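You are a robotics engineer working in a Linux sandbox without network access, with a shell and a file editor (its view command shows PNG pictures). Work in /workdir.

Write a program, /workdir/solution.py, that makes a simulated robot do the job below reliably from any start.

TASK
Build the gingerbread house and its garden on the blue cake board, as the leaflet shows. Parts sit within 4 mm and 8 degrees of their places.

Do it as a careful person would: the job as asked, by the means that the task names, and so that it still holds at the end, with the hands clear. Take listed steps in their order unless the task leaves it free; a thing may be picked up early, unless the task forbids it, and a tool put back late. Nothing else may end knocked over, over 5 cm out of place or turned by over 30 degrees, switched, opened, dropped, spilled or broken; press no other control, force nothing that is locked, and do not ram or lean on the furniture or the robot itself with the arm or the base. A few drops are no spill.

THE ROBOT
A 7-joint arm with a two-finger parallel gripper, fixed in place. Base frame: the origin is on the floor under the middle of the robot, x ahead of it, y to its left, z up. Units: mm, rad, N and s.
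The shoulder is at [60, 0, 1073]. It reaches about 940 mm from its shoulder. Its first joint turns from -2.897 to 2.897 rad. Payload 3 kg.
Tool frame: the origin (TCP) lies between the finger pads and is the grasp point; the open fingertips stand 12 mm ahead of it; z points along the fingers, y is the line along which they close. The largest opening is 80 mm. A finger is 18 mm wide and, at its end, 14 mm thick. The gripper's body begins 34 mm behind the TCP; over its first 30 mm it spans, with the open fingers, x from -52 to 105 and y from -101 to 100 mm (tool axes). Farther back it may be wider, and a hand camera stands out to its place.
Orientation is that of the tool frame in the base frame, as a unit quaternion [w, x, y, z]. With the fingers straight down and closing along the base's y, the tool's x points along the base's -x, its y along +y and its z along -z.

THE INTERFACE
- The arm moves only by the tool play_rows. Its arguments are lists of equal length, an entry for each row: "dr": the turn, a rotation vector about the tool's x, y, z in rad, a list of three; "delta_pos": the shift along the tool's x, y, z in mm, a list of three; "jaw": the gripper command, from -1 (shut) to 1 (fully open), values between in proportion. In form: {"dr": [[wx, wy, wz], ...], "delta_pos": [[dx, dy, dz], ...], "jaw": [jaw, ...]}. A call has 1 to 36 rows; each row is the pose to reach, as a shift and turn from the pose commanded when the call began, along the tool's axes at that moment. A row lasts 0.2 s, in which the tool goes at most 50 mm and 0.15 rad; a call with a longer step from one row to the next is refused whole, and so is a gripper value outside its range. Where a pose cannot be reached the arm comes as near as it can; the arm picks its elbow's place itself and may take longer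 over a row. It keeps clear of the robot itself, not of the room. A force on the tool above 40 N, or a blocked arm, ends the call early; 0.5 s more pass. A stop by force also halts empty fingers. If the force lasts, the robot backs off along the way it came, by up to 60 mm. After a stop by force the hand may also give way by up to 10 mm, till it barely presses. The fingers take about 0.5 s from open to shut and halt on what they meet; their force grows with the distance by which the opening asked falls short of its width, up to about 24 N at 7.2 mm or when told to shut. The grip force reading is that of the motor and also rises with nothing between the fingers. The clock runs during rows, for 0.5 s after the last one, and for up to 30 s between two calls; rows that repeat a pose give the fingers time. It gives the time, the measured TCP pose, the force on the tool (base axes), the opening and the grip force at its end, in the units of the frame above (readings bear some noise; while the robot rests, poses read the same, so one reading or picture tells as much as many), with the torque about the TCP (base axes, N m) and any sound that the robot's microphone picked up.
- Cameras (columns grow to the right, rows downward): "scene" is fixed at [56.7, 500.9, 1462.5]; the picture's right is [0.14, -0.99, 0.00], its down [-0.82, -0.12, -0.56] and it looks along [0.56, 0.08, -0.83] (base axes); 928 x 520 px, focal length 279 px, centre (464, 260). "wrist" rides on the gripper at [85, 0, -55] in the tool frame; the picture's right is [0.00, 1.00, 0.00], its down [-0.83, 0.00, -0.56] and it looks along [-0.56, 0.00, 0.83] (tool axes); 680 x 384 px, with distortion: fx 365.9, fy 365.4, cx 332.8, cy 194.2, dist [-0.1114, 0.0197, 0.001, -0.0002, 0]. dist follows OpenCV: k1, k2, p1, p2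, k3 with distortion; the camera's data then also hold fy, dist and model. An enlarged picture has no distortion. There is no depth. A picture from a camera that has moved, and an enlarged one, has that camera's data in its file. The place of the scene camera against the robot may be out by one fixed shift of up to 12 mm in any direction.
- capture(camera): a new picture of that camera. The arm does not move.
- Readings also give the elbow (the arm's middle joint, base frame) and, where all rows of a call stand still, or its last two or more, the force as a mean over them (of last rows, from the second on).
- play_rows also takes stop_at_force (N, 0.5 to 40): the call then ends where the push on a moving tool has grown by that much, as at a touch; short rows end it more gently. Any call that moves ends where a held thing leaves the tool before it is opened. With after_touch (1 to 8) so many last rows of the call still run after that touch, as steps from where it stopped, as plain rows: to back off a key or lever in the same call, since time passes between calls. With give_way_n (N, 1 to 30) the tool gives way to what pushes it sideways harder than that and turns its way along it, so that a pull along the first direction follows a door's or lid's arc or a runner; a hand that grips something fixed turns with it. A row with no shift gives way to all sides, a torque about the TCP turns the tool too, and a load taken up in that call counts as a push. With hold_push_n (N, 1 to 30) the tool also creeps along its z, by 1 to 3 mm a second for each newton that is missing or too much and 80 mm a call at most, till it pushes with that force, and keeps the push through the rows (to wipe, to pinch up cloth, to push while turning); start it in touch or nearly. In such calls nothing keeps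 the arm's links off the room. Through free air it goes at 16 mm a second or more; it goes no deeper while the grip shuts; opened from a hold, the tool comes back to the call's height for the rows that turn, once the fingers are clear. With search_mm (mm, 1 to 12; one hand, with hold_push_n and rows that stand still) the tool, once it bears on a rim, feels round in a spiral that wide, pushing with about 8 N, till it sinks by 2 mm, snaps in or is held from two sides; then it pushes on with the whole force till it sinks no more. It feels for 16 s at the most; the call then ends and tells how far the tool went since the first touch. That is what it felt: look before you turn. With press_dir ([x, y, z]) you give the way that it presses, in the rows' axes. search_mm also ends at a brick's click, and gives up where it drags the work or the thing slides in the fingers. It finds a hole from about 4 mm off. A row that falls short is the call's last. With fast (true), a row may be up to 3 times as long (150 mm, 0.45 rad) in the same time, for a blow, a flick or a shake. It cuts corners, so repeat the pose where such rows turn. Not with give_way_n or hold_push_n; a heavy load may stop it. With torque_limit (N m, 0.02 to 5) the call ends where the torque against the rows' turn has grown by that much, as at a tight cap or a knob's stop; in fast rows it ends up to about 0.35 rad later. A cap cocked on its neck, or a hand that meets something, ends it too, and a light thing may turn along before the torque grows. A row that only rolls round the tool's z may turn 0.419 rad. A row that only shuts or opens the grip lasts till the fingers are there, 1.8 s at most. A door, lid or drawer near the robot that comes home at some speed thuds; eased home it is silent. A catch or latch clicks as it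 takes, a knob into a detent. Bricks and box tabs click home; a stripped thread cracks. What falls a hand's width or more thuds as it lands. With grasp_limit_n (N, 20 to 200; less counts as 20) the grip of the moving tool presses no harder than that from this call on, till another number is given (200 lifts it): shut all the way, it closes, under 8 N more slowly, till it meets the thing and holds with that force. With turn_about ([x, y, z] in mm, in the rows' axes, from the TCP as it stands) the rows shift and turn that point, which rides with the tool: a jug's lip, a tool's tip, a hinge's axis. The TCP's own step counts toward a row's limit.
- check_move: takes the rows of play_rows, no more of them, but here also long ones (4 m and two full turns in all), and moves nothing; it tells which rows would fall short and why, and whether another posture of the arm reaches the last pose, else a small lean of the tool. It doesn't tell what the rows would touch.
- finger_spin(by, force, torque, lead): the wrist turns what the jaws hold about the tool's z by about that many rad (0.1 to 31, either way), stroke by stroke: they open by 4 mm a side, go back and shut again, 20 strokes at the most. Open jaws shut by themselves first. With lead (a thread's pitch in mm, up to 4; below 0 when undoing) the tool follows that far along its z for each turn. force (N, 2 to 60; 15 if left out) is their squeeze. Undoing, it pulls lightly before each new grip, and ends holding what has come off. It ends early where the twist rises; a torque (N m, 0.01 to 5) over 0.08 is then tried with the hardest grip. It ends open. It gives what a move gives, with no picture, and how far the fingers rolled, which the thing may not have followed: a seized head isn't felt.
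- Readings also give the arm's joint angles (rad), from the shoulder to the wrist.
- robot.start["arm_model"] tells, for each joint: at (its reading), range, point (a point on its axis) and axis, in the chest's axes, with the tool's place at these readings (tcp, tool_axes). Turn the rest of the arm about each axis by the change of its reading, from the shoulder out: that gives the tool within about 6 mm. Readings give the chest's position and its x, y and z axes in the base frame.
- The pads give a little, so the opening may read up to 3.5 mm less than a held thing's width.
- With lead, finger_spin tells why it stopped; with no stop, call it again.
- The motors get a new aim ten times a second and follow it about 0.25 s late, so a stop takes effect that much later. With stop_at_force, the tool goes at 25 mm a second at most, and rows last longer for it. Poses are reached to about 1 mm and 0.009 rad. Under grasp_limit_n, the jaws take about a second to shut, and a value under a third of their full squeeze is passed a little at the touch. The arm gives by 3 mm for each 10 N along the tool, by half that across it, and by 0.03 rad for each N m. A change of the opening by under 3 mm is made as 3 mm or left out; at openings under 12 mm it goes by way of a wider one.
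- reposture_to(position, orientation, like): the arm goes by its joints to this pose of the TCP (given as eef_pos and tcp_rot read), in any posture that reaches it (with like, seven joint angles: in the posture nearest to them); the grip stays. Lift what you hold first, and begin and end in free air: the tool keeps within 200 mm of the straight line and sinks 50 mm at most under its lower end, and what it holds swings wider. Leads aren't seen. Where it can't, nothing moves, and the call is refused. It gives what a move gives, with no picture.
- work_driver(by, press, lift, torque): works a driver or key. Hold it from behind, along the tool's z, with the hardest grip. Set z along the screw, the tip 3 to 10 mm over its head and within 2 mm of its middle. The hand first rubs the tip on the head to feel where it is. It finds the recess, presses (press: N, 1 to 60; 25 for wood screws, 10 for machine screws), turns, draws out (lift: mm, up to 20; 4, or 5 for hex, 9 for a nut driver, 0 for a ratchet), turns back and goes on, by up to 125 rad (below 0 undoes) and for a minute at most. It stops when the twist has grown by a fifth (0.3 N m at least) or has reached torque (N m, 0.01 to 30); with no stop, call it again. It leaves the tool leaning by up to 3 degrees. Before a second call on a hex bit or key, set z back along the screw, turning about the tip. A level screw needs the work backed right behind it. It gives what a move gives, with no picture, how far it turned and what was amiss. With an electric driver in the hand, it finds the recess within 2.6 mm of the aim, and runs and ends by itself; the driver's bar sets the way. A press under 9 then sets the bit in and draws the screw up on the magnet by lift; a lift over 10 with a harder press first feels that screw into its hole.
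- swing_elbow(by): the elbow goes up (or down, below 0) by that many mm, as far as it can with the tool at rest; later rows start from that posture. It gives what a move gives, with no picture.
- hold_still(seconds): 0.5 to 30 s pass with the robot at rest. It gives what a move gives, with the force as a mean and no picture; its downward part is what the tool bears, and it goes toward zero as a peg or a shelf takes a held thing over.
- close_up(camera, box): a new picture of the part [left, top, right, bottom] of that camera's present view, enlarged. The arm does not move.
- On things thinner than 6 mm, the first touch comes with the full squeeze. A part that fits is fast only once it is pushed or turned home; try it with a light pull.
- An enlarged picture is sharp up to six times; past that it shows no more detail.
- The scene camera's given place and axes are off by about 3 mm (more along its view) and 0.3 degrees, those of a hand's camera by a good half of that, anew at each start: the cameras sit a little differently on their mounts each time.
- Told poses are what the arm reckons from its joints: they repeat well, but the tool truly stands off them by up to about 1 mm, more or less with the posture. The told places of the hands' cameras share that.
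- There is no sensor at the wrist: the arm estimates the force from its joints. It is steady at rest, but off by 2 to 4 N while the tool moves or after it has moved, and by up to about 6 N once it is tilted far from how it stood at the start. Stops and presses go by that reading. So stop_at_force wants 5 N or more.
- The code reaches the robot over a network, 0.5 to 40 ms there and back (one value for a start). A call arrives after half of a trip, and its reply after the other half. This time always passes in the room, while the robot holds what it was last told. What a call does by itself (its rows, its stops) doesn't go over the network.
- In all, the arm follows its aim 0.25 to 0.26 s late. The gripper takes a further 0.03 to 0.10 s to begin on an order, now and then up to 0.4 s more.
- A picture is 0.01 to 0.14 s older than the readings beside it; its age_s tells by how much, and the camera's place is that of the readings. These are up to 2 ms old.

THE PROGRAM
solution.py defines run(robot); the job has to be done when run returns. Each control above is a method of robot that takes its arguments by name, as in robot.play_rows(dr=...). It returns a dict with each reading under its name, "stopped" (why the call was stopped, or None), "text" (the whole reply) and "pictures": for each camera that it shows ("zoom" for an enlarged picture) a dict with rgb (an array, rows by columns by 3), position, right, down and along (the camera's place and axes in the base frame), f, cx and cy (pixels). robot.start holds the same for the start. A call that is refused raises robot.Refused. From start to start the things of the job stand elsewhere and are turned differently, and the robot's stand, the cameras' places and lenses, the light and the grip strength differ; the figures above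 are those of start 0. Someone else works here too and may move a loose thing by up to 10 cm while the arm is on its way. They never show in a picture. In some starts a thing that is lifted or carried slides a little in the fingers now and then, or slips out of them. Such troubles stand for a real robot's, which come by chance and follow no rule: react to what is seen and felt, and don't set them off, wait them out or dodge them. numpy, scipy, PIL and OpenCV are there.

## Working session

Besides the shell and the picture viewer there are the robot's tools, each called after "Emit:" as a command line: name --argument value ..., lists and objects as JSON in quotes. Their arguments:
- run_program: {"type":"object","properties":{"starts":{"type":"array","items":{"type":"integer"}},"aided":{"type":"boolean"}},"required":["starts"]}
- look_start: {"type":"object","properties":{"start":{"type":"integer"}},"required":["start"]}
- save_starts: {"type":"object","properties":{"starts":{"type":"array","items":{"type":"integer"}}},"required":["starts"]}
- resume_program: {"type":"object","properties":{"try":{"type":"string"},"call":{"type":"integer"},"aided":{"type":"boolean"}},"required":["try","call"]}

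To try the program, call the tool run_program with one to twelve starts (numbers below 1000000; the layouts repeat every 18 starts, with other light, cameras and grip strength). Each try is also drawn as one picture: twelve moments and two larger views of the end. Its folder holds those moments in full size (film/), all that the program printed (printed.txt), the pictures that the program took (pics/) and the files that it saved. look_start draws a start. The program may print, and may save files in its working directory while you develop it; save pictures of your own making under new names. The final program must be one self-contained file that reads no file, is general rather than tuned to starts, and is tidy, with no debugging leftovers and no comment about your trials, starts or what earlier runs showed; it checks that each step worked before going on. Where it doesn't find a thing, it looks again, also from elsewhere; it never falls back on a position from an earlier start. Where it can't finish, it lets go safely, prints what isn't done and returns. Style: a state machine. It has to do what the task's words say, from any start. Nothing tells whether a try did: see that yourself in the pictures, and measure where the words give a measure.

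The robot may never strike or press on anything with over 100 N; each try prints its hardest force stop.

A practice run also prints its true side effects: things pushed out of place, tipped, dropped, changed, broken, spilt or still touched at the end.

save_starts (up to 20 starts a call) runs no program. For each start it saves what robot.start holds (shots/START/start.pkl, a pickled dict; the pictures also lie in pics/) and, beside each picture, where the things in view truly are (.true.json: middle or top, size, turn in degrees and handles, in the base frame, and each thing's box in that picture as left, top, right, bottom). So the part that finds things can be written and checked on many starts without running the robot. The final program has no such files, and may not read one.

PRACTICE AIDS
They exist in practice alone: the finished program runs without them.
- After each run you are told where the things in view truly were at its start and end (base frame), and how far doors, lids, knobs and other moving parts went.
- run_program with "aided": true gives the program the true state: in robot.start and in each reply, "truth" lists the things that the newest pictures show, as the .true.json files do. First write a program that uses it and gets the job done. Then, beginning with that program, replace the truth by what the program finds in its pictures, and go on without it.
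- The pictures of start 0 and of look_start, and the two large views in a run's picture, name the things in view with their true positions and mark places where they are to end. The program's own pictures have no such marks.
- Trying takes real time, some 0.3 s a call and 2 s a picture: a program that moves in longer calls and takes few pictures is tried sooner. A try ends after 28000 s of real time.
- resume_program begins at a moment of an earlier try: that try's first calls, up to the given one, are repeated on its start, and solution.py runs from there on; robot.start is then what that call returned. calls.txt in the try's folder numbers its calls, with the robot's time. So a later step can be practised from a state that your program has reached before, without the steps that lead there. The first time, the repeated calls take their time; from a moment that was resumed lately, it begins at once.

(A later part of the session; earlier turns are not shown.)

```bash
cd /workdir; cat src/d_arm.py src/e_plan.py
```

```text
# ------------------------------------------------------------------------------ the arm

SHOULDER = np.array([60.0, 0.0, 1073.0])
FULL_STRETCH = 716.0            # from the shoulder to the wrist
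CAMERA = pose((85, 0, -55), np.array([[0, -0.826, -0.564], [1, 0, 0], [0, -0.564, 0.826]]))
CAMERA_PITCH = rad(34.3)        # between the fingers and the camera's line of sight
PADS = pose((0, 0, 3))          # the middle of the pads
WHOLE = {'wrist': (0, 0, 680, 384), 'scene': (0, 0, 928, 520)}
MOST_ROWS = 30


def pointing(yaw, tilt=0.0):
    """Fingers down with the camera looking toward yaw, then tilted toward where it looks."""
    return turned(Z, yaw) @ turned(Y, -tilt) @ pose(turn=np.diag([-1.0, 1.0, -1.0]))


def looking_at(target, yaw, pitch, distance):
    """The tool's pose from which the camera sees the target, pitch away from straight down."""
    T = pointing(yaw, pitch - CAMERA_PITCH)
    return shifted(T, target - apply(T @ CAMERA, Z * distance))


def bearing(point):
    return heading(point - SHOULDER)


def radius(point):
    return np.linalg.norm((point - SHOULDER)[:2])


def around_shoulder(angle, distance):
    """The point of the table at this bearing and radius."""
    return np.r_[SHOULDER[:2] + distance * np.array([np.cos(angle), np.sin(angle)]), RACK_TOP]


def posture(T):
    """With the elbow up: the wrist's distance from the shoulder, its bend, and its roll from mid-range."""
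    x, z = T[:3, 0], T[:3, 2]
    line = T[:3, 3] - 207 * z - SHOULDER
    line -= 88 * unit(line - (line @ z) * z)
    stretch = np.linalg.norm(line)
    at_wrist = np.arccos(np.clip((393 ** 2 + stretch ** 2 - 327 ** 2) / (2 * 393 * stretch), -1, 1))
    pitch = np.arcsin(line[2] / stretch) - at_wrist - 0.21
    forearm = unit(line * [1, 1, 0]) * np.cos(pitch) + Z * np.sin(pitch)
    level, hinge = unit(np.cross(Z, line)), np.cross(forearm, z)
    side = np.sign(hinge @ level)
    hinge = side * hinge + 0.1 * level
    roll = np.arctan2(z @ np.cross(hinge, x), hinge @ x)
    return stretch, side * np.arccos(forearm @ z), wrapped(0.75 * np.pi + roll)


def strain(T):
    """How awkward a pose is for the arm; infinite if it is out of the question."""
    stretch, bend, roll = posture(T)
    if stretch > FULL_STRETCH or bend < -0.55 or abs(roll) > 2.7:
        return np.inf
    return (max(stretch - 650, 0) / 25) ** 2 + (max(0.45 - bend, 0) / 0.35) ** 2 + (max(abs(roll) - 2, 0) / 0.35) ** 2


def sweep(A, B, stride, turn, eased=False):
    """Poses from A to B, a stride and a turn apart at most, the way round that the wrist allows."""
    def attitude(T):
        axis = np.cross(-Z, T[:3, 2])
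        lean = unit(axis) * np.arctan2(np.linalg.norm(axis), -T[2, 2])
        return np.r_[T[:3, 3], lean, heading(-(pose(turn=-lean) @ T)[:3, 0])]

    start, change = attitude(A), attitude(B) - attitude(A)
    allowed = wrapped(bearing(B[:3, 3]) - bearing(A[:3, 3])) - (posture(B)[2] - posture(A)[2])
    change[6] = allowed + wrapped(change[6] - allowed) if gap(A, B)[1] > 0.3 else wrapped(change[6])
    count = max(np.linalg.norm(change[:3]) / stride, (np.linalg.norm(change[3:6]) + abs(change[6])) / turn, 1e-6)
    shares = np.linspace(0, 1, int(np.ceil(count * 1.5 + 1 if eased else count)) + 1)[1:]
    shares = shares ** 2 * (3 - 2 * shares) if eased else shares
    return [pose(at[:3], at[3:6]) @ pointing(at[6]) for at in start + shares[:, None] * change]


class Arm:
    """Moves the tool, works the jaws and takes pictures."""

    def __init__(self, robot):
        self.robot = robot
        self.opening = 80.0
        self.hand = Body(hand_shape(80), np.eye(4))
        self.correction, self.gains = np.eye(4), np.ones(3)
        self._note(robot.start)
        self.commanded = self.T

    def _note(self, reply):
        self.width, self.elbow = reply['width'], np.array(reply['elbow'])
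        self.hand.T = pose(reply['eef_pos'], Rotation.from_quat(np.roll(reply['tcp_rot'], -1)).as_matrix())
        self.hand.shape = hand_shape(round(self.width))

    @property
    def T(self):
        return self.hand.T

    def _rows(self, poses):
        steps = np.array([twist(inverse(self.commanded) @ T) for T in poses])
        for before, turn in zip(steps[:, 3:], steps[1:, 3:]):
            turn[:] = min(turn, turn - 2 * np.pi * unit(turn), key=lambda way: np.linalg.norm(way - before))
        return dict(delta_pos=steps[:, :3].tolist(), dr=steps[:, 3:].tolist(), jaw=[self.opening / 40 - 1] * len(poses))

    def _play(self, poses, **options):
        for some in np.array_split(np.array(poses), -(-len(poses) // MOST_ROWS)):
            reply = self.robot.play_rows(**self._rows(some), **options)
            self._note(reply)
            # The joints stick and slip, so one reading tells only roughly what is commanded.
            self.commanded = self.T if reply['stopped'] else between(some[-1], self.T, 0.4)
            if reply['stopped']:
                return False
        return True

    def _through(self, goals, *pace):
        return [T for A, B in zip([self.commanded, *goals], goals) for T in sweep(A, B, *pace)]

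    def reaches(self, *goals):
        """Whether the arm can go through these poses in turn."""
        try:
            return 'would fall short' not in self.robot.check_move(**self._rows(self._through(goals, 400, 1.0)))
        except self.robot.Refused:
            return False

    def move(self, *goals):
        """Straight moves through free air; tells whether the arm arrived."""
        free = self._play(self._through(goals, 45, 0.14, True))
        distance, angle = gap(self.T, goals[-1])
        return free and distance < 6 and angle < 0.05

    def settle(self, goal, point=(0, 0, 0)):
        """Goes to a pose close by, until a point that rides with the tool is well in its place."""
        for _ in range(4):
            miss = apply(goal, point) - apply(self.T, point)
            if np.linalg.norm(miss * [1, 1, 0.4]) < 0.55 and gap(self.T, goal)[1] < 0.009:
                break
            self.move(goal)

    def creep(self, shift, stride, force=6.0):
        """A slow straight shift that ends at a touch; tells whether it went all the way."""
        return self._play(sweep(self.commanded, shifted(self.commanded, shift), stride, 1), stop_at_force=force)

    def jaws(self, opening):
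        self.opening = float(np.clip(opening, 0, 80))
        self._play([self.commanded] * 3)

    def raise_elbow(self):
        """Brings the elbow back over the line to the wrist if it has strayed to the side."""
        wrist = apply(self.T, Z * -207)
        if abs((self.elbow - SHOULDER) @ unit(np.cross(Z, wrist - SHOULDER))) > 45:
            self._note(self.robot.swing_elbow(by=100))

    def look(self, camera='wrist', box=None):
        """An undistorted picture of a part of the camera's view, by default of all."""
        reply = self.robot.close_up(camera=camera, box=[int(edge) for edge in box or WHOLE[camera]])
        picture, hand = reply['pictures']['zoom'], Body(self.hand.shape, self.T)
        return View(picture, hand, self.correction, self.gains) if camera == 'wrist' else View(picture, hand)

    def look_closer(self, body, whole, margin):
        """An enlarged picture of a body that the whole view shows, in a list; none if it would gain nothing."""
        pixels, depth = whole.project(apply(body.T, body.shape.wires))
        shown = whole.holds(pixels)
        if not shown.any():
            return []
        # The raw picture, in which the box is given, has a longer focal length at its middle.
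        flat = (pixels[shown] - whole.middle) / whole.focal
        pixels = whole.middle + 366 * flat * (1 - 0.1 * np.minimum((flat ** 2).sum(1, keepdims=True), 1))
        low, high = pixels.min(0), pixels.max(0)
        share = max(((high - low + 2 * margin * 366 / depth[shown].min()) / whole.size).max(), 1 / 4)
        if share > 0.8:
            return []
        size = np.array(WHOLE['wrist'][2:])
        corner = np.clip((low + high - share * size) / 2, 0, (1 - share) * size)
        return [self.look(box=[*corner, *(corner + share * size)])]


# ------------------------------------------------------------------------------ the plan

@dataclass
class Grip:
    pose: np.ndarray    # of the tool in the part's frame
    width: float
    cost: float


@dataclass
class Kind:
    shape: Shape
    symmetry: int       # in how many turns about its z it looks the same
    grips: list
    squeeze: float      # by how much the jaws are asked to shut under its width
    gates: tuple        # the heights over its seat at which it may catch on something
    drops: tuple = (0,)


def grips(width, yaws, spots, tilts, cost=0.0):
    """Grips with the middle of the pads at spots of a part."""
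    return [Grip(pose(spot) @ pointing(yaw, rad(tilt)) @ inverse(PADS), width, cost + (tilt / 35) ** 2)
            for yaw in yaws for spot in spots for tilt in tilts]


BY_FACES, BY_EDGES, ALL_ROUND = (0, np.pi), (-np.pi / 2, np.pi / 2), np.arange(16) * np.pi / 8
SLIGHT, STEEP = (0, -12, 12, -24, 24), (0, -12, 12, -22, 22, -30, 30, -37, 37, -45, 45)


def gumdrop(material):
    return Kind(gumdrop_shape(material), 16, grips(19.5, ALL_ROUND, [(0, 0, 15.5)], STEEP), 3.5, (7,), (0, 1.5, 3))


KINDS = {
    'gable': Kind(gable_shape(), 2, grips(7, BY_FACES, [(0, 0, 84)], SLIGHT)
                  + grips(7, BY_FACES, [(-45, 0, 56), (45, 0, 56)], STEEP + (-55, 55), 2), 4.5, (12.5,)),
    'wall': Kind(wall_shape(), 2, grips(7, BY_FACES, [(0, 0, 47)], SLIGHT), 4.5, (68, 12.5)),
    'door': Kind(door_shape(), 2, grips(29.5, BY_EDGES, [(0, 0, 28)], STEEP)
                 + grips(29.5, BY_EDGES, [(0, -4, 33), (0, 4, 33)], STEEP, 1), 4.5, (9.5,)),
    'roof': Kind(roof_shape(), 1, grips(28, BY_FACES, [(8.3, 0, 18)], (0,))
                 + grips(28, BY_FACES, [(8.3, 0, 20.5)], STEEP[1:])
                 + grips(25, BY_EDGES, [(8.3, 0, 20.5)], STEEP, 0.5), 4.5, (10,)),
    'chimney': Kind(chimney_shape(), 2, grips(26, BY_FACES, [(0, 0, 32)], STEEP)
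                    + grips(28, BY_EDGES, [(0, 0, 35)], STEEP, 1), 2.8, (10,)),
    'dark tree': Kind(dark_tree_shape(), 2, grips(6, BY_FACES, [(0, 0, 57)], STEEP), 4.5, (10.5,)),
    'pale tree': Kind(pale_tree_shape(), 2, grips(6, BY_FACES, [(-15, 0, 53), (15, 0, 53)], (0,))
                      + grips(6, BY_FACES, [(-17, 0, 53), (17, 0, 53)], SLIGHT[1:], 0.5), 4.5, (70, 35, 10.5)),
    'orange gumdrop': gumdrop(ORANGE),
    'purple gumdrop': gumdrop(PURPLE),
    'yellow gumdrop': gumdrop(YELLOW),
    'fence': Kind(fence_shape(), 2, grips(60, BY_EDGES, [(0, 0, 23), (0, 0, 27)], SLIGHT), 4.5, (9.5,)),
    'candy stick': Kind(stick_shape(), 16, grips(12, ALL_ROUND, [(0, 0, 45)], SLIGHT), 4.5, (15.5,)),
}


class Part(Body):
    def __init__(self, name, T=NOWHERE, carrier=None):
        self.name, self.kind = name, KINDS[name]
        super().__init__(self.kind.shape, T, carrier)


@dataclass(eq=False)
class Seat:
    """A part's place on a base, and the way from which it comes in, in its own frame."""
    name: str
    base: Body
    pose: np.ndarray
    way: tuple = (0, 0, 1)
    mate: 'Seat' = None     # the seat of the part that it slots into
    part: Part = None
    tries: int = 0

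    @property
    def T(self):
        if self.mate:
            return self.base.T @ pose((*self.mate.part.local[:2, 3], 0), self.pose[:3, :3])
        return self.base.T @ self.pose


def leaflet_steps(board):
    def seat(name, x, y, z=0.0, yaw=0.0, **more):
        return Seat(name, board, pose((x, y, z), Z * yaw), **more)

    across, sides = np.pi / 2, (-1, 1)
    pitch = np.arctan2(RIDGE[1] - EAVE[1], EAVE[0])
    on_slope = pose((EAVE[0], 0, EAVE[1]), Y * pitch) @ pose((-42.7, 0, 0))
    dark_trees = [seat('dark tree', *place, yaw=across) for place in TREES]
    return [
        [seat('gable', 0, HOUSE_Y + side * 41.75) for side in sides],
        [seat('wall', side * 51.75, HOUSE_Y, yaw=across) for side in sides],
        [seat('door', 0, DOOR_Y)],
        [Seat('roof', board, pose(Y * HOUSE_Y, Z * yaw) @ on_slope, (-0.15, 0, 1)) for yaw in (0, np.pi)],
        [seat('chimney', 0, HOUSE_Y, 96.4)],
        dark_trees,
        [seat('pale tree', *place, mate=mate) for place, mate in zip(TREES, dark_trees)],
        [seat(colour + ' gumdrop', *place) for colour, place in zip(('orange', 'purple', 'yellow'), GUMDROPS)],
        [seat('fence', *place) for place in FENCES],
        [seat('candy stick', *place) for place in STICKS],
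    ]


@dataclass
class Plan:
    part: Part
    seat: Seat
    grip: Grip
    turn: float         # of the part on its seat, one of those in which it looks the same
    drop: float         # how far over its seat it is let go
    pick_opening: float = 0.0
    place_opening: float = 0.0

    @property
    def depth(self):
        """How far the fingertips reach down past the part's top."""
        return self.part.shape.corners[:, 2].max() - self.grip.pose[2, 3] + 15

    @property
    def way(self):
        return self.seat.T[:3, :3] @ self.seat.way

    @property
    def seated(self):
        return self.seat.T @ turned(Z, self.turn)

    def pick(self, height=0.0):
        return shifted(self.part.T @ self.grip.pose, Z * height)

    def over(self, height=0.0):
        """The part's pose at a height over the place where it is let go."""
        return shifted(self.seated, self.way * (self.drop + height))

    def place(self, height=0.0):
        return self.over(height) @ self.grip.pose


def room_for_hand(T, way, width, obstacles):
    """The cost of bringing the open hand to a pose along a way, and the opening that suits best."""
    best = np.inf, 0
    for play, cost in ((7, 0), (4.5, 0.4), (3, 1.2)):
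        shape, least = hand_shape(round(width + 2 * play)), 8
        for height in (0, 12, 30, 60):
            if least > 1:
                least = clearance(Body(shape, shifted(T, way * height)), obstacles, least)
        if least > 1:
            best = min(best, (cost + ((8 - least) / 3.5) ** 2, width + 2 * play))
        if least == 8:
            break
    return best


def hidden_share(body, T, obstacles):
    """How much of a body the obstacles hide from the camera when the tool is at T."""
    origin = (T @ CAMERA)[:3, 3]
    sight = apply(body.T, body.shape.wires[::4]) - origin
    return np.mean(cast(obstacles, origin, unit(sight))[0] < np.linalg.norm(sight, axis=1))


def viewpoints(part, start, bodies):
    """Poses of the tool from which the camera sees a part's face, the best first."""
    others = [body for body in bodies if body is not part]

    def cost(T):
        edge_on = max(0.7 - abs(T[:3, 0] @ part.T[:3, 1]), 0) * (part.kind.symmetry == 2)
        return strain(T) + 5 * hidden_share(part, T, others) + 8 * edge_on + 0.4 * gap(start, T)[1]

    poses = [looking_at(part.centre, yaw, CAMERA_PITCH, distance) for yaw in ALL_ROUND for distance in (230, 300)]
    return sorted((T for T in poses if strain(T) < np.inf), key=cost)[:8]


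def plans(parts, seats, bodies):
    """The ways to bring one of the parts to one of the seats, the best first."""
    known = {}

    def remembered(function, T, *arguments):
        key = function, np.round(T, 2).tobytes()
        if key not in known:
            known[key] = function(T, *arguments)
        return known[key]

    queue = []
    for part, seat in itertools.product(parts, seats):
        kind = part.kind
        for turn, drop in itertools.product(range(kind.symmetry) if part.name == seat.name else (), kind.drops):
            for grip in kind.grips:
                plan = Plan(part, seat, grip, 2 * np.pi * turn / kind.symmetry, drop)
                ends = plan.pick(), plan.place()
                if max(T[2, 2] for T in ends) < -0.55:
                    cost = grip.cost + drop / 3 + sum(remembered(strain, T) - 2 * np.log(-T[2, 2]) for T in ends)
                    queue.append((cost + 3 * seat.tries, len(queue), plan))
    heapq.heapify(queue)
    while queue and queue[0][0] < np.inf:
        cost, index, plan = heapq.heappop(queue)
        if plan.place_opening:
            yield plan
            continue
        obstacles = [body for body in bodies if body is not plan.part]
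        if plan.pick_opening:
            extra, plan.place_opening = remembered(room_for_hand, plan.place(), plan.way, plan.grip.width, obstacles)
            if extra < np.inf:
                raised = Body(plan.part.shape, plan.over(plan.part.kind.gates[-1] + 3))
                extra += 6 * hidden_share(raised, raised.T @ plan.grip.pose, obstacles)
        else:
            extra, plan.pick_opening = remembered(room_for_hand, plan.pick(), Z, plan.grip.width, obstacles)
        heapq.heappush(queue, (cost + extra, index, plan))


def route(hand, load, goal, obstacles):
    """Waypoints to the goal: up, across and down, no higher than it takes; None if there is no room."""
    start, obstacles = hand.T, [body for body in obstacles if body is not load]
    riders = [(hand.shape, np.eye(4))] + ([(load.shape, load.local)] if load else [])

    def room(T, limit):
        return min(clearance(Body(shape, T @ local), obstacles, limit) for shape, local in riders)

    def raised(T, height, pull):
        inward = -pull * unit((T[:3, 3] - SHOULDER) * [1, 1, 0])
        return shifted(T, inward + Z * max(height - T[2, 3], 0))

    lowest = min(start[2, 3], goal[2, 3])
    ends = min(room(start, 10), room(goal, 10)) - 1.5
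    for pull, rise in sorted(itertools.product((0, 70, 140), range(0, 301, 30)), key=sum):
        first, last = raised(start, lowest + rise, pull), raised(goal, lowest + rise, pull)
        legs = (first, last, 20 if rise else ends + 1), (start, first, ends), (last, goal, ends)
        if all(room(T, least + 1) > least and posture(T)[0] < FULL_STRETCH
               for A, B, least in legs for T in sweep(A, B, 18, 0.15)):
            return [first, last, goal]
    return None
```

```bash
cd /workdir; cat src/f_table.py src/g_job.py
```

```text
# ------------------------------------------------------------------------------ the table

LOOSE_PARTS = ('roof', 'roof', 'chimney', 'orange gumdrop', 'purple gumdrop', 'yellow gumdrop')
FLAT = (8, 8, 0, 0, 0, 0.08)
SEEN = 0.42     # the support from which a fit is believed


def levelled(T, height):
    return pose((*T[:2, 3], height), Z * heading(T[:3, 0]))


class Table:
    """What stands on the table and where, as far as the pictures have shown it."""

    def __init__(self):
        self.board, self.leaflet = Body(board_shape()), Body(leaflet_shape())
        self.rack, self.tray = Body(rack_shape()), Body(tray_shape())
        self.levels = {self.board: BOARD_TOP, self.leaflet: TABLE_TOP, self.rack: RACK_TOP, self.tray: TABLE_TOP}
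        self.parts = [Part(name, NOWHERE @ pose((x, y, 0)), self.rack)
                      for name, (_, _, places) in RACK_SLOTS.items() for x, y in places]
        self.parts += [Part(name) for name in LOOSE_PARTS]
        self.bodies = [TABLE, *self.levels, *self.parts]

    def riders(self, body):
        return [part for part in self.parts if part.carrier is body]

    def locate(self, body, views, middle, within):
        """Searches the views for a body within a distance of a point; tells whether it is there."""
        group = [body, *self.riders(body)]
        known = [other for other in self.bodies if other not in group]
        rest, turn = pose((0, 0, self.levels.get(body, TABLE_TOP + 2))), np.pi
        if body is self.leaflet:
            rest, turn = rest @ turned(Z, bearing(middle) - np.pi / 2), 0.7
        spread = FLAT if body in self.levels else (5, 5, 2, 0, 0, 0.1)
        found = [(0, NOWHERE)]
        for merit, body.T in search(group, [rest], views, known, middle, within, turn):
            support = fit(body, views, known, spread, np.clip(body.shape.radius / 7, 6, 20), group[1:])
            if support > SEEN:
                found.append((support * merit, body.T))
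        body.T = max(found, key=lambda pair: pair[0])[1]
        return body.found

    def follow(self, body, views, reach=4):
        """Refits the board, the rack or the tray; tells whether it is where it was taken to be."""
        before = body.T = levelled(body.T, self.levels[body])
        spread = (reach / 2, reach / 2, 0.5, 0.001, 0.001, reach / 300)
        if fit(body, views, self.bodies, spread, reach, self.riders(body)) < SEEN:
            body.T = before
            return False
        return True

    def refit(self, part, views, spread, reach, frame=None):
        """Refits a part; tells whether it is where it was taken to be."""
        before = part.T
        if fit(part, views, self.bodies, spread, reach, frame=frame) < SEEN:
            part.T = before
            return False
        return True

    def refit_loose(self, part, views):
        """Refits a loose part, which stands level unless it rests on a rim."""
        if not self.refit(part, views, (3, 3, 2, 0.06, 0.06, 0.08), 6):
            return False
        free = part.T
        part.T = levelled(free, min(TABLE_TOP, TRAY_FLOOR, BOARD_TOP, key=lambda level: abs(level - free[2, 3])))
        distance, angle = gap(part.T, free)
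        if distance > 3 or angle > 0.07 or not self.refit(part, views, (1, 1, 0.5, 0.003, 0.003, 0.04), 3):
            part.T = free
        return True

# ------------------------------------------------------------------------------ the job

HOVER = 70.0        # over a grip, for the look before and after
MOST_TRIES = 4      # for each seat
NUDGES = [(0, 0), (0, 0), *[(r * np.cos(a), r * np.sin(a)) for r in (0.8, 1.6) for a in np.arange(6) * 2.1 + r]]


class Job:
    """The state machine: each state is a method that returns the next one."""

    def __init__(self, robot):
        self.arm, self.table = Arm(robot), Table()
        self.steps = leaflet_steps(self.table.board)
        self.plan = None
        self.views = []

    def run(self):
        state = self.find_board
        while state:
            state = state()

    # -- helpers

    @property
    def load(self):
        return next(iter(self.table.riders(self.arm.hand)), None)

    def travel(self, goal):
        """Goes to a pose round everything that is known; tells whether the arm arrived."""
        path = route(self.arm.hand, self.load, goal, self.table.bodies)
        if not (path and self.arm.reaches(*path) and self.arm.move(*path)):
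            return False
        self.arm.raise_elbow()
        return True

    def view_of(self, target, swing=0.0, pitch=0.35, distance=440):
        """A picture of a point in a list, which is empty if the arm cannot get there."""
        arrived = self.travel(looking_at(target, bearing(target) + swing, pitch, distance))
        return [self.arm.look()] if arrived else []

    def look_at(self, body, margin=8):
        """The whole view from where the hand is, and an enlarged one of a body."""
        whole = self.arm.look()
        return [whole, *self.arm.look_closer(body, whole, margin)]

    def holding(self):
        return self.arm.width > self.arm.opening + 0.4 * self.plan.part.kind.squeeze

    # -- states that find things

    def find_board(self):
        arm, table = self.arm, self.table
        table.locate(table.board, [arm.look('scene')], SHOULDER, 1200)
        arm.move(shifted(arm.T, Z * max(1100 - arm.T[2, 3], 0)))
        guesses = [table.board.centre] * table.board.found
        guesses += [around_shoulder(angle, 580) for angle in bearing(arm.T[:3, 3]) + np.arange(0, -3, -0.6)]
        for guess in guesses:
            self.views = self.view_of(guess)
            if self.views and table.locate(table.board, self.views, guess, 600):
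                arm.gains = white_balance(table.board, self.views)
                self.views[0].adjust(arm.correction, arm.gains)
                return self.find_leaflet
        return self.finish

    def find_leaflet(self):
        table, middle = self.table, self.table.board.centre
        behind = around_shoulder(bearing(middle), radius(middle) + 220) + Z * 130
        for swing in (0, 0.4, -0.4):
            if table.locate(table.leaflet, self.views + self.view_of(behind, swing, 1.0, 480), middle, 450):
                break
        return self.calibrate_camera

    def calibrate_camera(self):
        arm, table = self.arm, self.table
        close = [view for swing, pitch in ((1.1, 0.6), (0, 0.1), (-1.1, 0.6))
                 for view in self.view_of(table.board.centre, swing, pitch, 260)]
        if fit(table.board, self.views + close, table.bodies, FLAT, 10) < 0.6 * SEEN:
            return self.find_board
        arm.correction = calibrate(table.board, self.views + close, table.bodies)
        return self.survey

    def survey(self):
        table, middle = self.table, self.table.board.centre
        for swing, farther in ((0.6, 0), (0.9, 0), (0.4, 150), (0.3, -150)):
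            missing = [body for body in (table.rack, *table.riders(None), table.tray) if not body.found]
            if not missing:
                break
            for side in (-1, 1):
                self.views += self.view_of(around_shoulder(bearing(middle) + side * swing, radius(middle) + farther))
            for body in missing:
                table.locate(body, self.views, middle, 600)
        return self.choose

    # -- states that move a part

    def choose(self):
        arm, table = self.arm, self.table
        seats = next(filter(None, ([seat for seat in step if not seat.part] for step in self.steps)), None)
        if not seats:
            return self.finish
        parts = [part for part in table.parts if part.found and part.carrier is not table.board]
        seats = [seat for seat in seats if seat.tries < MOST_TRIES]
        for plan in itertools.islice(plans(parts, seats, table.bodies), 60):
            if arm.reaches(plan.pick(HOVER), plan.pick(), plan.pick(HOVER), plan.place(HOVER), plan.place()):
                self.plan = plan
                return self.approach
        return self.finish

    def approach(self):
        arm, table, plan, part = self.arm, self.table, self.plan, self.plan.part
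        plan.seat.tries += 1
        arm.jaws(plan.pick_opening)
        if not self.travel(plan.pick(HOVER)):
            return self.choose
        expected, views = part.T, self.look_at(part)
        if part.carrier:
            seen = table.follow(part.carrier, views, 6) and table.refit(part, views, (1, 1, 0.1, 0.01, 0.002, 0.02), 3)
        else:
            seen = table.refit_loose(part, views)
        if not seen:
            return self.seek
        if np.linalg.norm(part.T[:3, 3] - expected[:3, 3]) > 8:
            return self.choose
        self.views = views
        return self.grasp

    def seek(self):
        table, part = self.table, self.plan.part
        body = part.carrier or part
        middle, views = body.centre, []
        for swing in (0, 0.9, -0.9):
            views += self.view_of(middle, swing, 0.3, 380)
            if views and table.locate(body, views, middle, 350):
                break
        return self.choose

    def grasp(self):
        arm, table, plan, part = self.arm, self.table, self.plan, self.plan.part
        arm.move(plan.pick(plan.depth + 8))
        views = self.views + self.look_at(part)
        if not (table.refit(part, views, (0.7, 0.7, 0.2, 0.005, 0.002, 0.01), 2.5) if part.carrier
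                else table.refit_loose(part, views)):
            return self.seek
        arm.settle(plan.pick(plan.depth + 8))
        if arm.creep(-Z * (plan.depth + 8), 3):
            arm.settle(plan.pick())
            arm.jaws(plan.grip.width - part.kind.squeeze)
            if self.holding() and arm.width < plan.grip.width + 3:
                # The pads centre and square the part; its other errors stay.
                error = twist(inverse(plan.pick()) @ arm.T) * [1, 0, 1, 0, 1, 0]
                part.put(arm.T @ inverse(plan.grip.pose @ pose(error[:3], error[3:])), arm.hand)
                return self.lift
            arm.jaws(plan.pick_opening)
        arm.move(shifted(arm.T, Z * HOVER))
        return self.choose

    def lift(self):
        arm = self.arm
        arm.creep(Z * 16, 3, 10)
        arm.move(shifted(arm.T, Z * 25))
        return self.carry if self.holding() else self.lost

    def target(self, height, nudge=(0, 0)):
        """The tool's pose that holds the part at a height over its seat."""
        return self.plan.over(height) @ pose((*nudge, 0)) @ inverse(self.load.local)

    def height(self):
        """How high the part in the hand is over its seat."""
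        return (inverse(self.plan.over()) @ self.load.T)[2, 3]

    def aim(self):
        """Refits the board and the part in the hand to fresh pictures; tells whether both were seen."""
        arm, table, part = self.arm, self.table, self.load
        views = self.look_at(Body(part.shape, self.plan.over()), 12)
        held = part.T
        table.refit(part, views, (1, 0.3, 3, 0.004, 0.06, 0.004), 6, arm.T @ PADS)
        part.T = held
        return table.follow(table.board, views)

    def carry(self):
        high = self.plan.part.kind.gates[0] + 25
        arrived = self.travel(self.target(high))
        if not self.holding():
            return self.lost
        if not arrived:
            return self.finish
        self.aim()
        return self.insert

    def insert(self):
        arm, plan, gates = self.arm, self.plan, self.plan.part.kind.gates
        for gate in gates:
            for nudge in NUDGES:
                arm.creep(plan.way * (gate + 3 - self.height()), 4, 9)
                self.aim()
                arm.settle(self.target(gate + 3, nudge), self.load.local[:3, 3])
                below = gate - 4 if gate > gates[-1] else 0 if plan.drop else -2
                arm.creep(plan.way * (below - self.height()), 1.5, 9)
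                if not self.holding():
                    return self.lost
                if self.height() < max(below, 0) + 1.8:
                    break
            else:
                return self.finish
        return self.release

    def release(self):
        arm, plan = self.arm, self.plan
        arm.jaws(plan.place_opening)
        plan.part.put(plan.seated, plan.seat.base)
        arm.creep(plan.way * (plan.depth + 12), 4, 8)
        return self.check

    def check(self):
        arm, table, plan, part = self.arm, self.table, self.plan, self.plan.part
        if not any(map(self.travel, viewpoints(part, arm.T, table.bodies))):
            return self.finish
        views = self.look_at(part)
        table.follow(table.board, views)
        seen = table.refit(part, views, (2, 2, 3, 0.05, 0.05, 0.05), 8)
        part.T = plan.seated
        table.refit(part, views, (0.5, 0.5, 0.2, 0.003, 0.003, 0.01), 2.5)
        plan.seat.part = part
        return self.choose

    def lost(self):
        return self.finish

    def finish(self):
        open_seats = [seat.name for step in self.steps for seat in step if not seat.part]
        print('Not done: ' + ', '.join(open_seats) if open_seats else 'The house and its garden are built.')


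def run(robot):
    Job(robot).run()
```

```bash
cd /workdir; cat dev/wrap.py dev/mk.py dev/rep.py dev/hand.py dev/sum.sh dev/tr.sh dev/lib.py; cat /tmp/t1.py | head -60
```

```text
# ======================= development wrapper =======================
import pickle as _pk, time as _time, traceback as _tb, base64 as _b64
_LOG, _CUR = [], {'call': 0, 'state': '', 'truth': None, 'job': None, 'time': 0}
def _r(T): t = twist(T); return '[%.1f %.1f %.1f|%.1f %.1f %.1f]' % (*t[:3], *np.degrees(t[3:]))
def _name(b):
    t = _CUR['job'].table
    return getattr(b, 'name', None) or {id(t.board): 'board', id(t.rack): 'rack', id(t.tray): 'tray', id(t.leaflet): 'leaflet'}.get(id(b), '?')
def _say(*a):
    _LOG.append(('say', ' '.join(str(x) for x in a)))
class _Proxy:
    def __init__(self, robot): self.r, self.start, self.Refused = robot, robot.start, robot.Refused
    def __getattr__(self, name):
        def call(**k):
            _CUR['call'] += 1; t = _time.time()
            try: rep = getattr(self.r, name)(**k)
            except self.r.Refused as e:
                _say('   REFUSED', name, str(e)[:200]); raise
            if rep.get('truth'): _CUR['truth'] = rep['truth']
            _CUR['time'] = rep.get('time_s', _CUR['time'])
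            _LOG.append(('call', _CUR['call'], name, k, {a: b for a, b in rep.items() if a != 'pictures'}, _time.time() - t))
            if name == 'check_move':
                if 'would fall short' in rep: _say('   short', str(rep['would fall short'])[:160])
            elif name != 'close_up':
                _say('   #%d %s n%d d%s f%s w%.1f g%.0f %s' % (_CUR['call'], name[:4], len(k.get('jaw', [])), np.round(k.get('delta_pos', [[0]])[-1], 1).tolist(), rep['force'], rep['width'], rep['grasp_force'], (rep['stopped'] or '')[:90] + str(rep.get('sound', '') or '')))
            return rep
        return call
def _snap(job):
    B = job.table.bodies; idx = {id(b): i for i, b in enumerate(B)}; idx[id(job.arm.hand)] = -1
    return [(b.local.copy(), idx[id(b.carrier)] if b.carrier else None, b.T.copy()) for b in B]
_look, _fit, _locate = Arm.look, fit, Table.locate
def _look2(self, camera='wrist', box=None):
    v = _look(self, camera, box); v.id = _CUR['call']
    _LOG.append(('view', v.id, v.T.copy(), v.focal, v.middle, self.T.copy(), self.width, self.gains, _CUR['state'], _snap(_CUR['job']), _CUR['truth']))
    return v
Arm.look = _look2
def _truth_err(b):
    c = b.centre; best = min(_CUR['truth'] or [], key=lambda t: np.linalg.norm(c - t['centre']), default=None)
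    if best is None or np.linalg.norm(c - best['centre']) > 12: return ''
    return ' err%s %.0f t%s' % (np.round(c - best['centre'], 1).tolist(), np.degrees(wrapped(2 * (heading(b.T[:3, 0]) - rad(best['yaw']))) / 2), best['tilt'])
def fit(body, views, others, spread, reach, riders=(), frame=None):
    before = body.T; s = _fit(body, views, others, spread, reach, riders, frame)
    if not _CUR.get('quiet'):
        F = before if frame is None else frame
        _say('  fit %s %s %.2f %s%s' % (_name(body), [v.id for v in views], s, _r(inverse(F) @ body.T @ inverse(before) @ F), _truth_err(body)))
        _LOG.append(('fit', _name(body), _CUR['job'].table.bodies.index(body), [v.id for v in views], s, before, np.array(spread), reach, frame, _snap(_CUR['job'])))
    _CUR['best'] = max(_CUR.get('best', 0), s)
    return s
def _locate2(self, body, *a, **k):
    _CUR['quiet'], _CUR['best'] = True, 0; ok = _locate(self, body, *a, **k); _CUR['quiet'] = False
    _say('  locate', _name(body), [v.id for v in a[0]], ok, '%.2f' % _CUR['best'], _r(body.T), _truth_err(body)); return ok
Table.locate = _locate2
def _state(job):
    P = job.table.parts; S = [s for st in job.steps for s in st]; plan = job.plan
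    d = dict(snap=_snap(job), seats=[(P.index(s.part) if s.part else None, s.tries) for s in S], corr=job.arm.correction, gains=job.arm.gains, opening=job.arm.opening, plan=None)
    if plan: d['plan'] = {**vars(plan), 'part': P.index(plan.part), 'seat': S.index(plan.seat), 'grip': vars(plan.grip)}
    return _pk.loads(_pk.dumps(d))
def _restore(job, d):
    B, P, S = job.table.bodies, job.table.parts, [s for st in job.steps for s in st]
    for b, (local, c, _) in zip(B, d['snap']): b.carrier, b.local = (None if c is None else job.arm.hand if c < 0 else B[c]), local
    for s, (p, n) in zip(S, d['seats']): s.part, s.tries = (None if p is None else P[p]), n
    job.arm.correction, job.arm.gains, job.arm.opening = d['corr'], d['gains'], d['opening']
    if d['plan']: p = d['plan']; job.plan = Plan(**{**p, 'part': P[p['part']], 'seat': S[p['seat']], 'grip': Grip(**p['grip'])})
def run(robot):
    job = _CUR['job'] = Job(_Proxy(robot)); state = job.find_board; t0 = _time.time(); _CUR['truth'] = robot.start.get('truth')
    if _RESUME:
        name, _CUR['call'], d = _pk.loads(_b64.b64decode(_RESUME)); _restore(job, d); state = getattr(job, name)
    try:
        while state:
            n = _CUR['state'] = state.__name__; p = job.plan
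            extra = ''
            if n == 'approach': extra = '%s grip %s open %.0f/%.0f drop %.1f try %d' % (p.part.name, _r(p.grip.pose @ inverse(pointing(0))), p.pick_opening, p.place_opening, p.drop, p.seat.tries)
            if n in ('release', 'check'): extra = p.part.name + ' off ' + _r(inverse(p.seated) @ p.part.T)
            _say('%s @%d t%.0f real%.0f %s' % (n.upper(), _CUR['call'], _CUR['time'], _time.time() - t0, extra))
            _LOG.append(('state', n, _CUR['call'], _state(job)))
            if n == 'choose' and sum(bool(s.part) for st in job.steps for s in st) >= _STOP: break
            state = state()
    except Exception:
        print(_tb.format_exc()[-900:]); _say(_tb.format_exc())
    finally:
        _LOG.append(('state', 'end', _CUR['call'], _state(job)))
        _pk.dump(_LOG, open('log.pkl', 'wb')); open('trace.txt', 'w').write('\n'.join(e[1] for e in _LOG if e[0] == 'say') + '\n')
        print('real %.0f s, sim %.0f s, calls %d' % (_time.time() - t0, _CUR['time'], _CUR['call']))
"""mk.py final | dev [stop=N] [resume=RUN:CALL]"""
import sys,glob,pickle,base64
src='\n'.join(open(f).read() for f in sorted(glob.glob('/workdir/src/*.py')))
opt=dict(a.split('=') for a in sys.argv[2:])
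if sys.argv[1]=='dev':
    res=''
    if 'resume' in opt:
        run,call=opt['resume'].split(':'); L=pickle.load(open(glob.glob(f'/workdir/runs/{run}*/log.pkl')[0],'rb'))
        ev=[e for e in L if e[0]=='state' and e[2]==int(call)]; e=ev[int(opt.get('k',0))]
        res=base64.b64encode(pickle.dumps((opt.get('state',e[1]),e[2],e[3]))).decode(); print('resume at',e[1])
    src+=open('/workdir/dev/wrap.py').read()+f'\n_STOP={opt.get("stop",99)}\n_RESUME={res!r}\n'
    if 'extra' in opt: src+=open(opt['extra']).read()
open('/workdir/solution.py','w').write(src); compile(src,'s','exec'); print(len(src.splitlines()),'lines')
from lib import *
import json,os
from PIL import Image
class Run:
    def __init__(s,run):
        s.dir=glob.glob(f'/workdir/runs/{run}*')[0] if not os.path.isdir(run) else run
        s.L=pickle.load(open(s.dir+'/log.pkl','rb')); s.V={e[1]:e for e in s.L if e[0]=='view'}; s.C={e[1]:e for e in s.L if e[0]=='call'}
        s.F=[e for e in s.L if e[0]=='fit']; s.S=[e for e in s.L if e[0]=='state']
        s.files=dict(zip(sorted(s.V),sorted(glob.glob(s.dir+'/pics/*_zoom.png'),key=lambda f:int(os.path.basename(f).split('_')[0]))[-len(s.V):]))
    def view(s,i):
        e=s.V[i]; f=s.files[i]; p=json.load(open(f[:-3]+'json')); p['rgb']=np.array(Image.open(f).convert('RGB'))
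        v=View(p,Body(hand_shape(round(e[6])),e[5]),gains=e[7]); v.T=e[2]; v.id=i; return v
    def table(s,snap,hand=None):
        t=Table(); B=t.bodies
        for b,(local,c,T) in zip(B,snap):
            if c is None or c<0: b.carrier,b.local=None,T
            else: b.carrier,b.local=B[c],local
        return t
    def after(s,i):
        f=[e for e in s.F if max(e[3])==i or i in e[3][-2:]]
        return s.table(f[-1][9] if f else s.V[i][9])
if __name__=='__main__':
    # rep.py RUN cols scale ids... (prefix r = raw)
    r=Run(sys.argv[1]); ims=[]
    for a in sys.argv[4:]:
        i=int(a.lstrip('r')); v=r.view(i); t=r.after(i)
        im=np.clip(v.rgb[:,:,::-1]*1.2,0,255).astype(np.uint8) if a[0]=='r' else overlay(v,[b for b in t.bodies[1:] if b.found],[TABLE])
        cv2.putText(im,str(i),(5,18),0,0.55,(0,255,255),1); ims.append(im)
    mont(ims,'/workdir/m.png',int(sys.argv[2]),float(sys.argv[3]))
from rep import *
# in-hand truth: true centre in the tool frame minus believed
r=Run(sys.argv[1]); last=None
for i,e in r.V.items():
    held=[k for k,(l,c,T) in enumerate(e[9]) if c==-1]
    if not held or not e[10]: continue
    t=r.table(e[9]); p=t.bodies[held[0]]; b=min(e[10],key=lambda t:np.linalg.norm(p.centre-t['centre']))
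    d=np.array(b['centre'])-p.centre
    if np.linalg.norm(d)<30 and (len(sys.argv)<3 or int(sys.argv[2])<=i<=int(sys.argv[3])): print(i,p.name,'tool',np.round(d@e[5][:3,:3],1),'base',np.round(d,1),'tilt',b['tilt'],'size',b['size'],b['foot_top_z'])
#!/bin/bash
# sum.sh RUN : one line per event
grep -E "^(APPR|RELE|LOST|FINI|SEEK|PUT|RECO|INSP|Trace)|short|stopped|REFU|swin|crack|thud|snap" /workdir/runs/$1*/trace.txt | sed -e 's/: the force on the tool changed[^.]*//' -e 's/; the commanded.*//' -e 's/, /,/g' -e 's/-0\.0/0/g' -e 's/\b0\.0/0/g' -e 's/ real[0-9]*//' -e 's/ (1 is at the shoulder)//' -e 's/another posture.*//' -e 's/stopped in row/STOP/'| cut -c1-125
#!/bin/bash
# tr.sh RUN FROM TO : trace without settle rows
awk -v a=$2 -v b=$3 '{ if (match($0,/[@#][0-9]+/)) c=substr($0,RSTART+1,RLENGTH-1)+0; if (c>=a && c<=b) print }' /workdir/runs/$1*/trace.txt | grep -v -E "play n[12] .* g[0-9]+ $" | sed -e 's/: the force on the tool changed.*//' -e 's/, /,/g' -e 's/-0\.0/0/g' -e 's/\b0\.0/0/g'| cut -c1-140
import sys,pickle,time,glob; sys.path[:0]=['/workdir']
from mont import mont
import importlib.util
def build(files=None):
    fs=sorted(glob.glob('/workdir/src/*.py')) if files is None else files
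    return '\n'.join(open(f).read() for f in fs)
for f in sorted(glob.glob('/workdir/src/*.py')): exec(compile(open(f).read(),f,'exec'))
def rT(T): t=twist(T); return np.r_[np.round(t[:3],1),np.round(np.degrees(t[3:]),1)].tolist()
def load(s):
    L=pickle.load(open(f'/workdir/data/s_{s}/log.pkl','rb')); D={p['tag']:p for p in L}; return D,L[0]['truth']
def overlay(view,bodies,others=(),s=1,gain=1.2):
    im=cv2.resize(np.clip(view.rgb[:,:,::-1]*gain,0,255).astype(np.uint8),None,fx=s,fy=s)
    for b in bodies:
        m=Marks(view,b,list(bodies)+list(others),2)
        for i,p in enumerate(m.pixels):
            good=(m.qualities[i]*(np.abs(m.offsets[i])<max(0.6,m.scale[i]))).max()>0.3
            cv2.circle(im,tuple(np.round((p*s-0.5)*16).astype(int)),12,((0,255,0) if m.weights[i]>.5 else (255,255,0)) if good else (0,0,255),-1,cv2.LINE_AA,4)
    return im
import sys,copy; sys.path.insert(0,'/workdir/dev')
from rep import *
r=Run('017_start3'); A=[]
ids=sorted(r.V)[4:]
M=np.array([twist(inverse(r.V[ids[5]][2])@r.V[ids[5]][5]@inverse(r.V[i][5])@r.V[i][2]) for i in ids[6:]])*[1,1,1,1000,1000,1000]
M-=np.median(M,0)
print(np.round(M.std(0),2),np.round(np.abs(M).max(0),2)); 
for i,m in zip(ids[6:],M):
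    if np.abs(m[:3]).max()>0.4 or np.abs(m[3:]).max()>3: print(i,np.round(m,1),r.C[i-1][2],len(r.C[i-1][3].get('jaw',[])))
print(open(r.files[231][:-3]+'json').read()[:400])
```

```bash
cd /workdir; dev/sum.sh 017_start3 | head -120; ls runs/017_start3 | head; nproc; free -m
```

```text
   #8 swin n0 d[0] f[-0.2,-0.6,-1.4] w79.9 g0 
   #15 swin n0 d[0] f[-2.5,0.2,1.0] w79.9 g0 
APPROACH @26 t43 gable grip [0 0 87.0|0 0 180.0] open 21/21 drop 0 try 0
RELEASE @45 t92 gable off [-0.4 0.7 0.6|0.2 0.1 0.3]
APPROACH @52 t100 gable grip [0 0 87.0|0 0 180.0] open 21/21 drop 0 try 0
RELEASE @69 t124 gable off [0 1.2 0.7|0.1 0.3 0.1]
APPROACH @76 t132 wall grip [0 0 50.0|0 0 180.0] open 21/21 drop 0 try 0
RELEASE @102 t166 wall off [-0.5 -0.2 0.1|-0.1 0.1 0.1]
   #107 swin n0 d[0] f[-1.1,-0.1,0.2] w21.1 g0 
APPROACH @110 t176 wall grip [0 0 50.0|0 0 180.0] open 21/21 drop 0 try 0
RELEASE @138 t216 wall off [-0.4 0 0.3|0 0.2 -0.2]
APPROACH @145 t224 door grip [0 4.6 35.9|-9.4 9.4 89.6] open 44/44 drop 0 try 0
RELEASE @170 t258 door off [0.1 -0.4 0|0 0.1 0.1]
APPROACH @178 t274 roof grip [7.7 0 23.4|-18.8 0 179.0] open 42/42 drop 0 try 0
   #195 swin n0 d[0] f[-1.0,-1.8,-0.9] w27.7 g14 
   #205 play n11 d[-1.0,0,15.8] f[-0.3,-2.2,0.4] w27.7 g15 STOP 11
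RELEASE @205 t308 roof off [-0.1 0.7 0.8|-0.2 -0.1 -0.2]
APPROACH @212 t314 roof grip [8.3 0 21.0|0 0 0] open 42/42 drop 0 try 0
   #238 play n11 d[-2.2,0,15.2] f[-1.7,-0.3,1.9] w27.5 g14 STOP 11
RELEASE @245 t366 roof off [0.2 -0.8 0.6|-0.2 -0.4 0]
APPROACH @252 t373 chimney grip [0 0 35.0|0 0 180.0] open 40/40 drop 0 try 0
   #274 play n10 d[0,0,14.8] f[-1.3,-0.2,2.9] w25.9 g12 STOP 10
   #283 play n10 d[-0.1,0,14.2] f[-1.9,0.6,1.7] w25.9 g12 STOP 10
   #289 play n11 d[-0.1,0,15.7] f[-1.6,-0.2,0.1] w25.9 g12 STOP 11
RELEASE @294 t422 chimney off [0.6 0.2 1.7|0.3 0.1 -0.1]
APPROACH @301 t430 dark tree grip [1.5 0 59.6|46.6 0 173.9] open 20/20 drop 0 try 0
RELEASE @325 t464 dark tree off [0.1 -0.3 -1.8|-0.1 -0.1 -0.2]
APPROACH @332 t473 dark tree grip [1.1 0 59.8|34.3 0 176.7] open 20/20 drop 0 try 0
RELEASE @355 t505 dark tree off [0.3 -0.3 -2.0|-0.1 -0.1 -0.2]
APPROACH @362 t513 pale tree grip [-15.0 0 56.0|0 0 180.0] open 20/20 drop 0 try 0
   #366 swin n0 d[0] f[-1.8,-1.2,0.1] w20.5 g0 
RELEASE @392 t550 pale tree off [0 -0.1 -2.3|-0.1 0 0]
APPROACH @399 t559 pale tree grip [-15.0 0 56.0|0 0 180.0] open 20/20 drop 0 try 0
   #434 play n10 d[0,0,15.0] f[-2.0,-0.2,1.1] w5.9 g24 STOP 8
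   #441 play n11 d[0,0,15.3] f[-2.2,-0.1,2.5] w5.9 g24 STOP 8
   #446 play n11 d[0,0,15.4] f[-2.2,-0.6,0.8] w5.9 g24 STOP 9
   #451 play n11 d[0,0,15.2] f[-2.7,-1.1,1.5] w5.9 g24 STOP 8
   #456 play n11 d[0,0,16.0] f[-2.1,-1.0,2.3] w5.9 g24 STOP 9
   #460 play n11 d[0,0,15.4] f[-2.0,0,2.3] w5.9 g24 STOP 9
   #464 play n11 d[0,0,15.2] f[-2.6,-1.4,0.6] w5.9 g24 STOP 9
   #468 play n11 d[0,0,15.6] f[-2.8,-0.8,1.9] w5.9 g24 STOP 9
   #472 play n10 d[0,0,14.8] f[-3.1,-0.9,2.2] w5.9 g24 STOP 8
   #477 play n11 d[0,0,15.8] f[-2.6,-0.8,1.6] w5.9 g23 STOP 8
   #481 play n11 d[0,0,15.8] f[-2.2,-0.5,2.0] w5.9 g24 STOP 10
   #487 play n11 d[0,0,15.3] f[-2.8,-0.7,1.9] w5.9 g24 STOP 10
   #494 play n11 d[0,0,16.2] f[-1.9,0.1,-0.2] w5.9 g24 STOP 7
   #498 play n11 d[0,0,15.7] f[-1.8,-0.4,2.1] w5.9 g24 STOP 9
FINISH @498 t665 
calls.txt
film
film.png
log.pkl
pics
printed.txt
solution.py
trace.txt
2
               total        used        free      shared  buff/cache   available
Mem:            3984         271        3807          13          59        3713
Swap:              0           0           0
```

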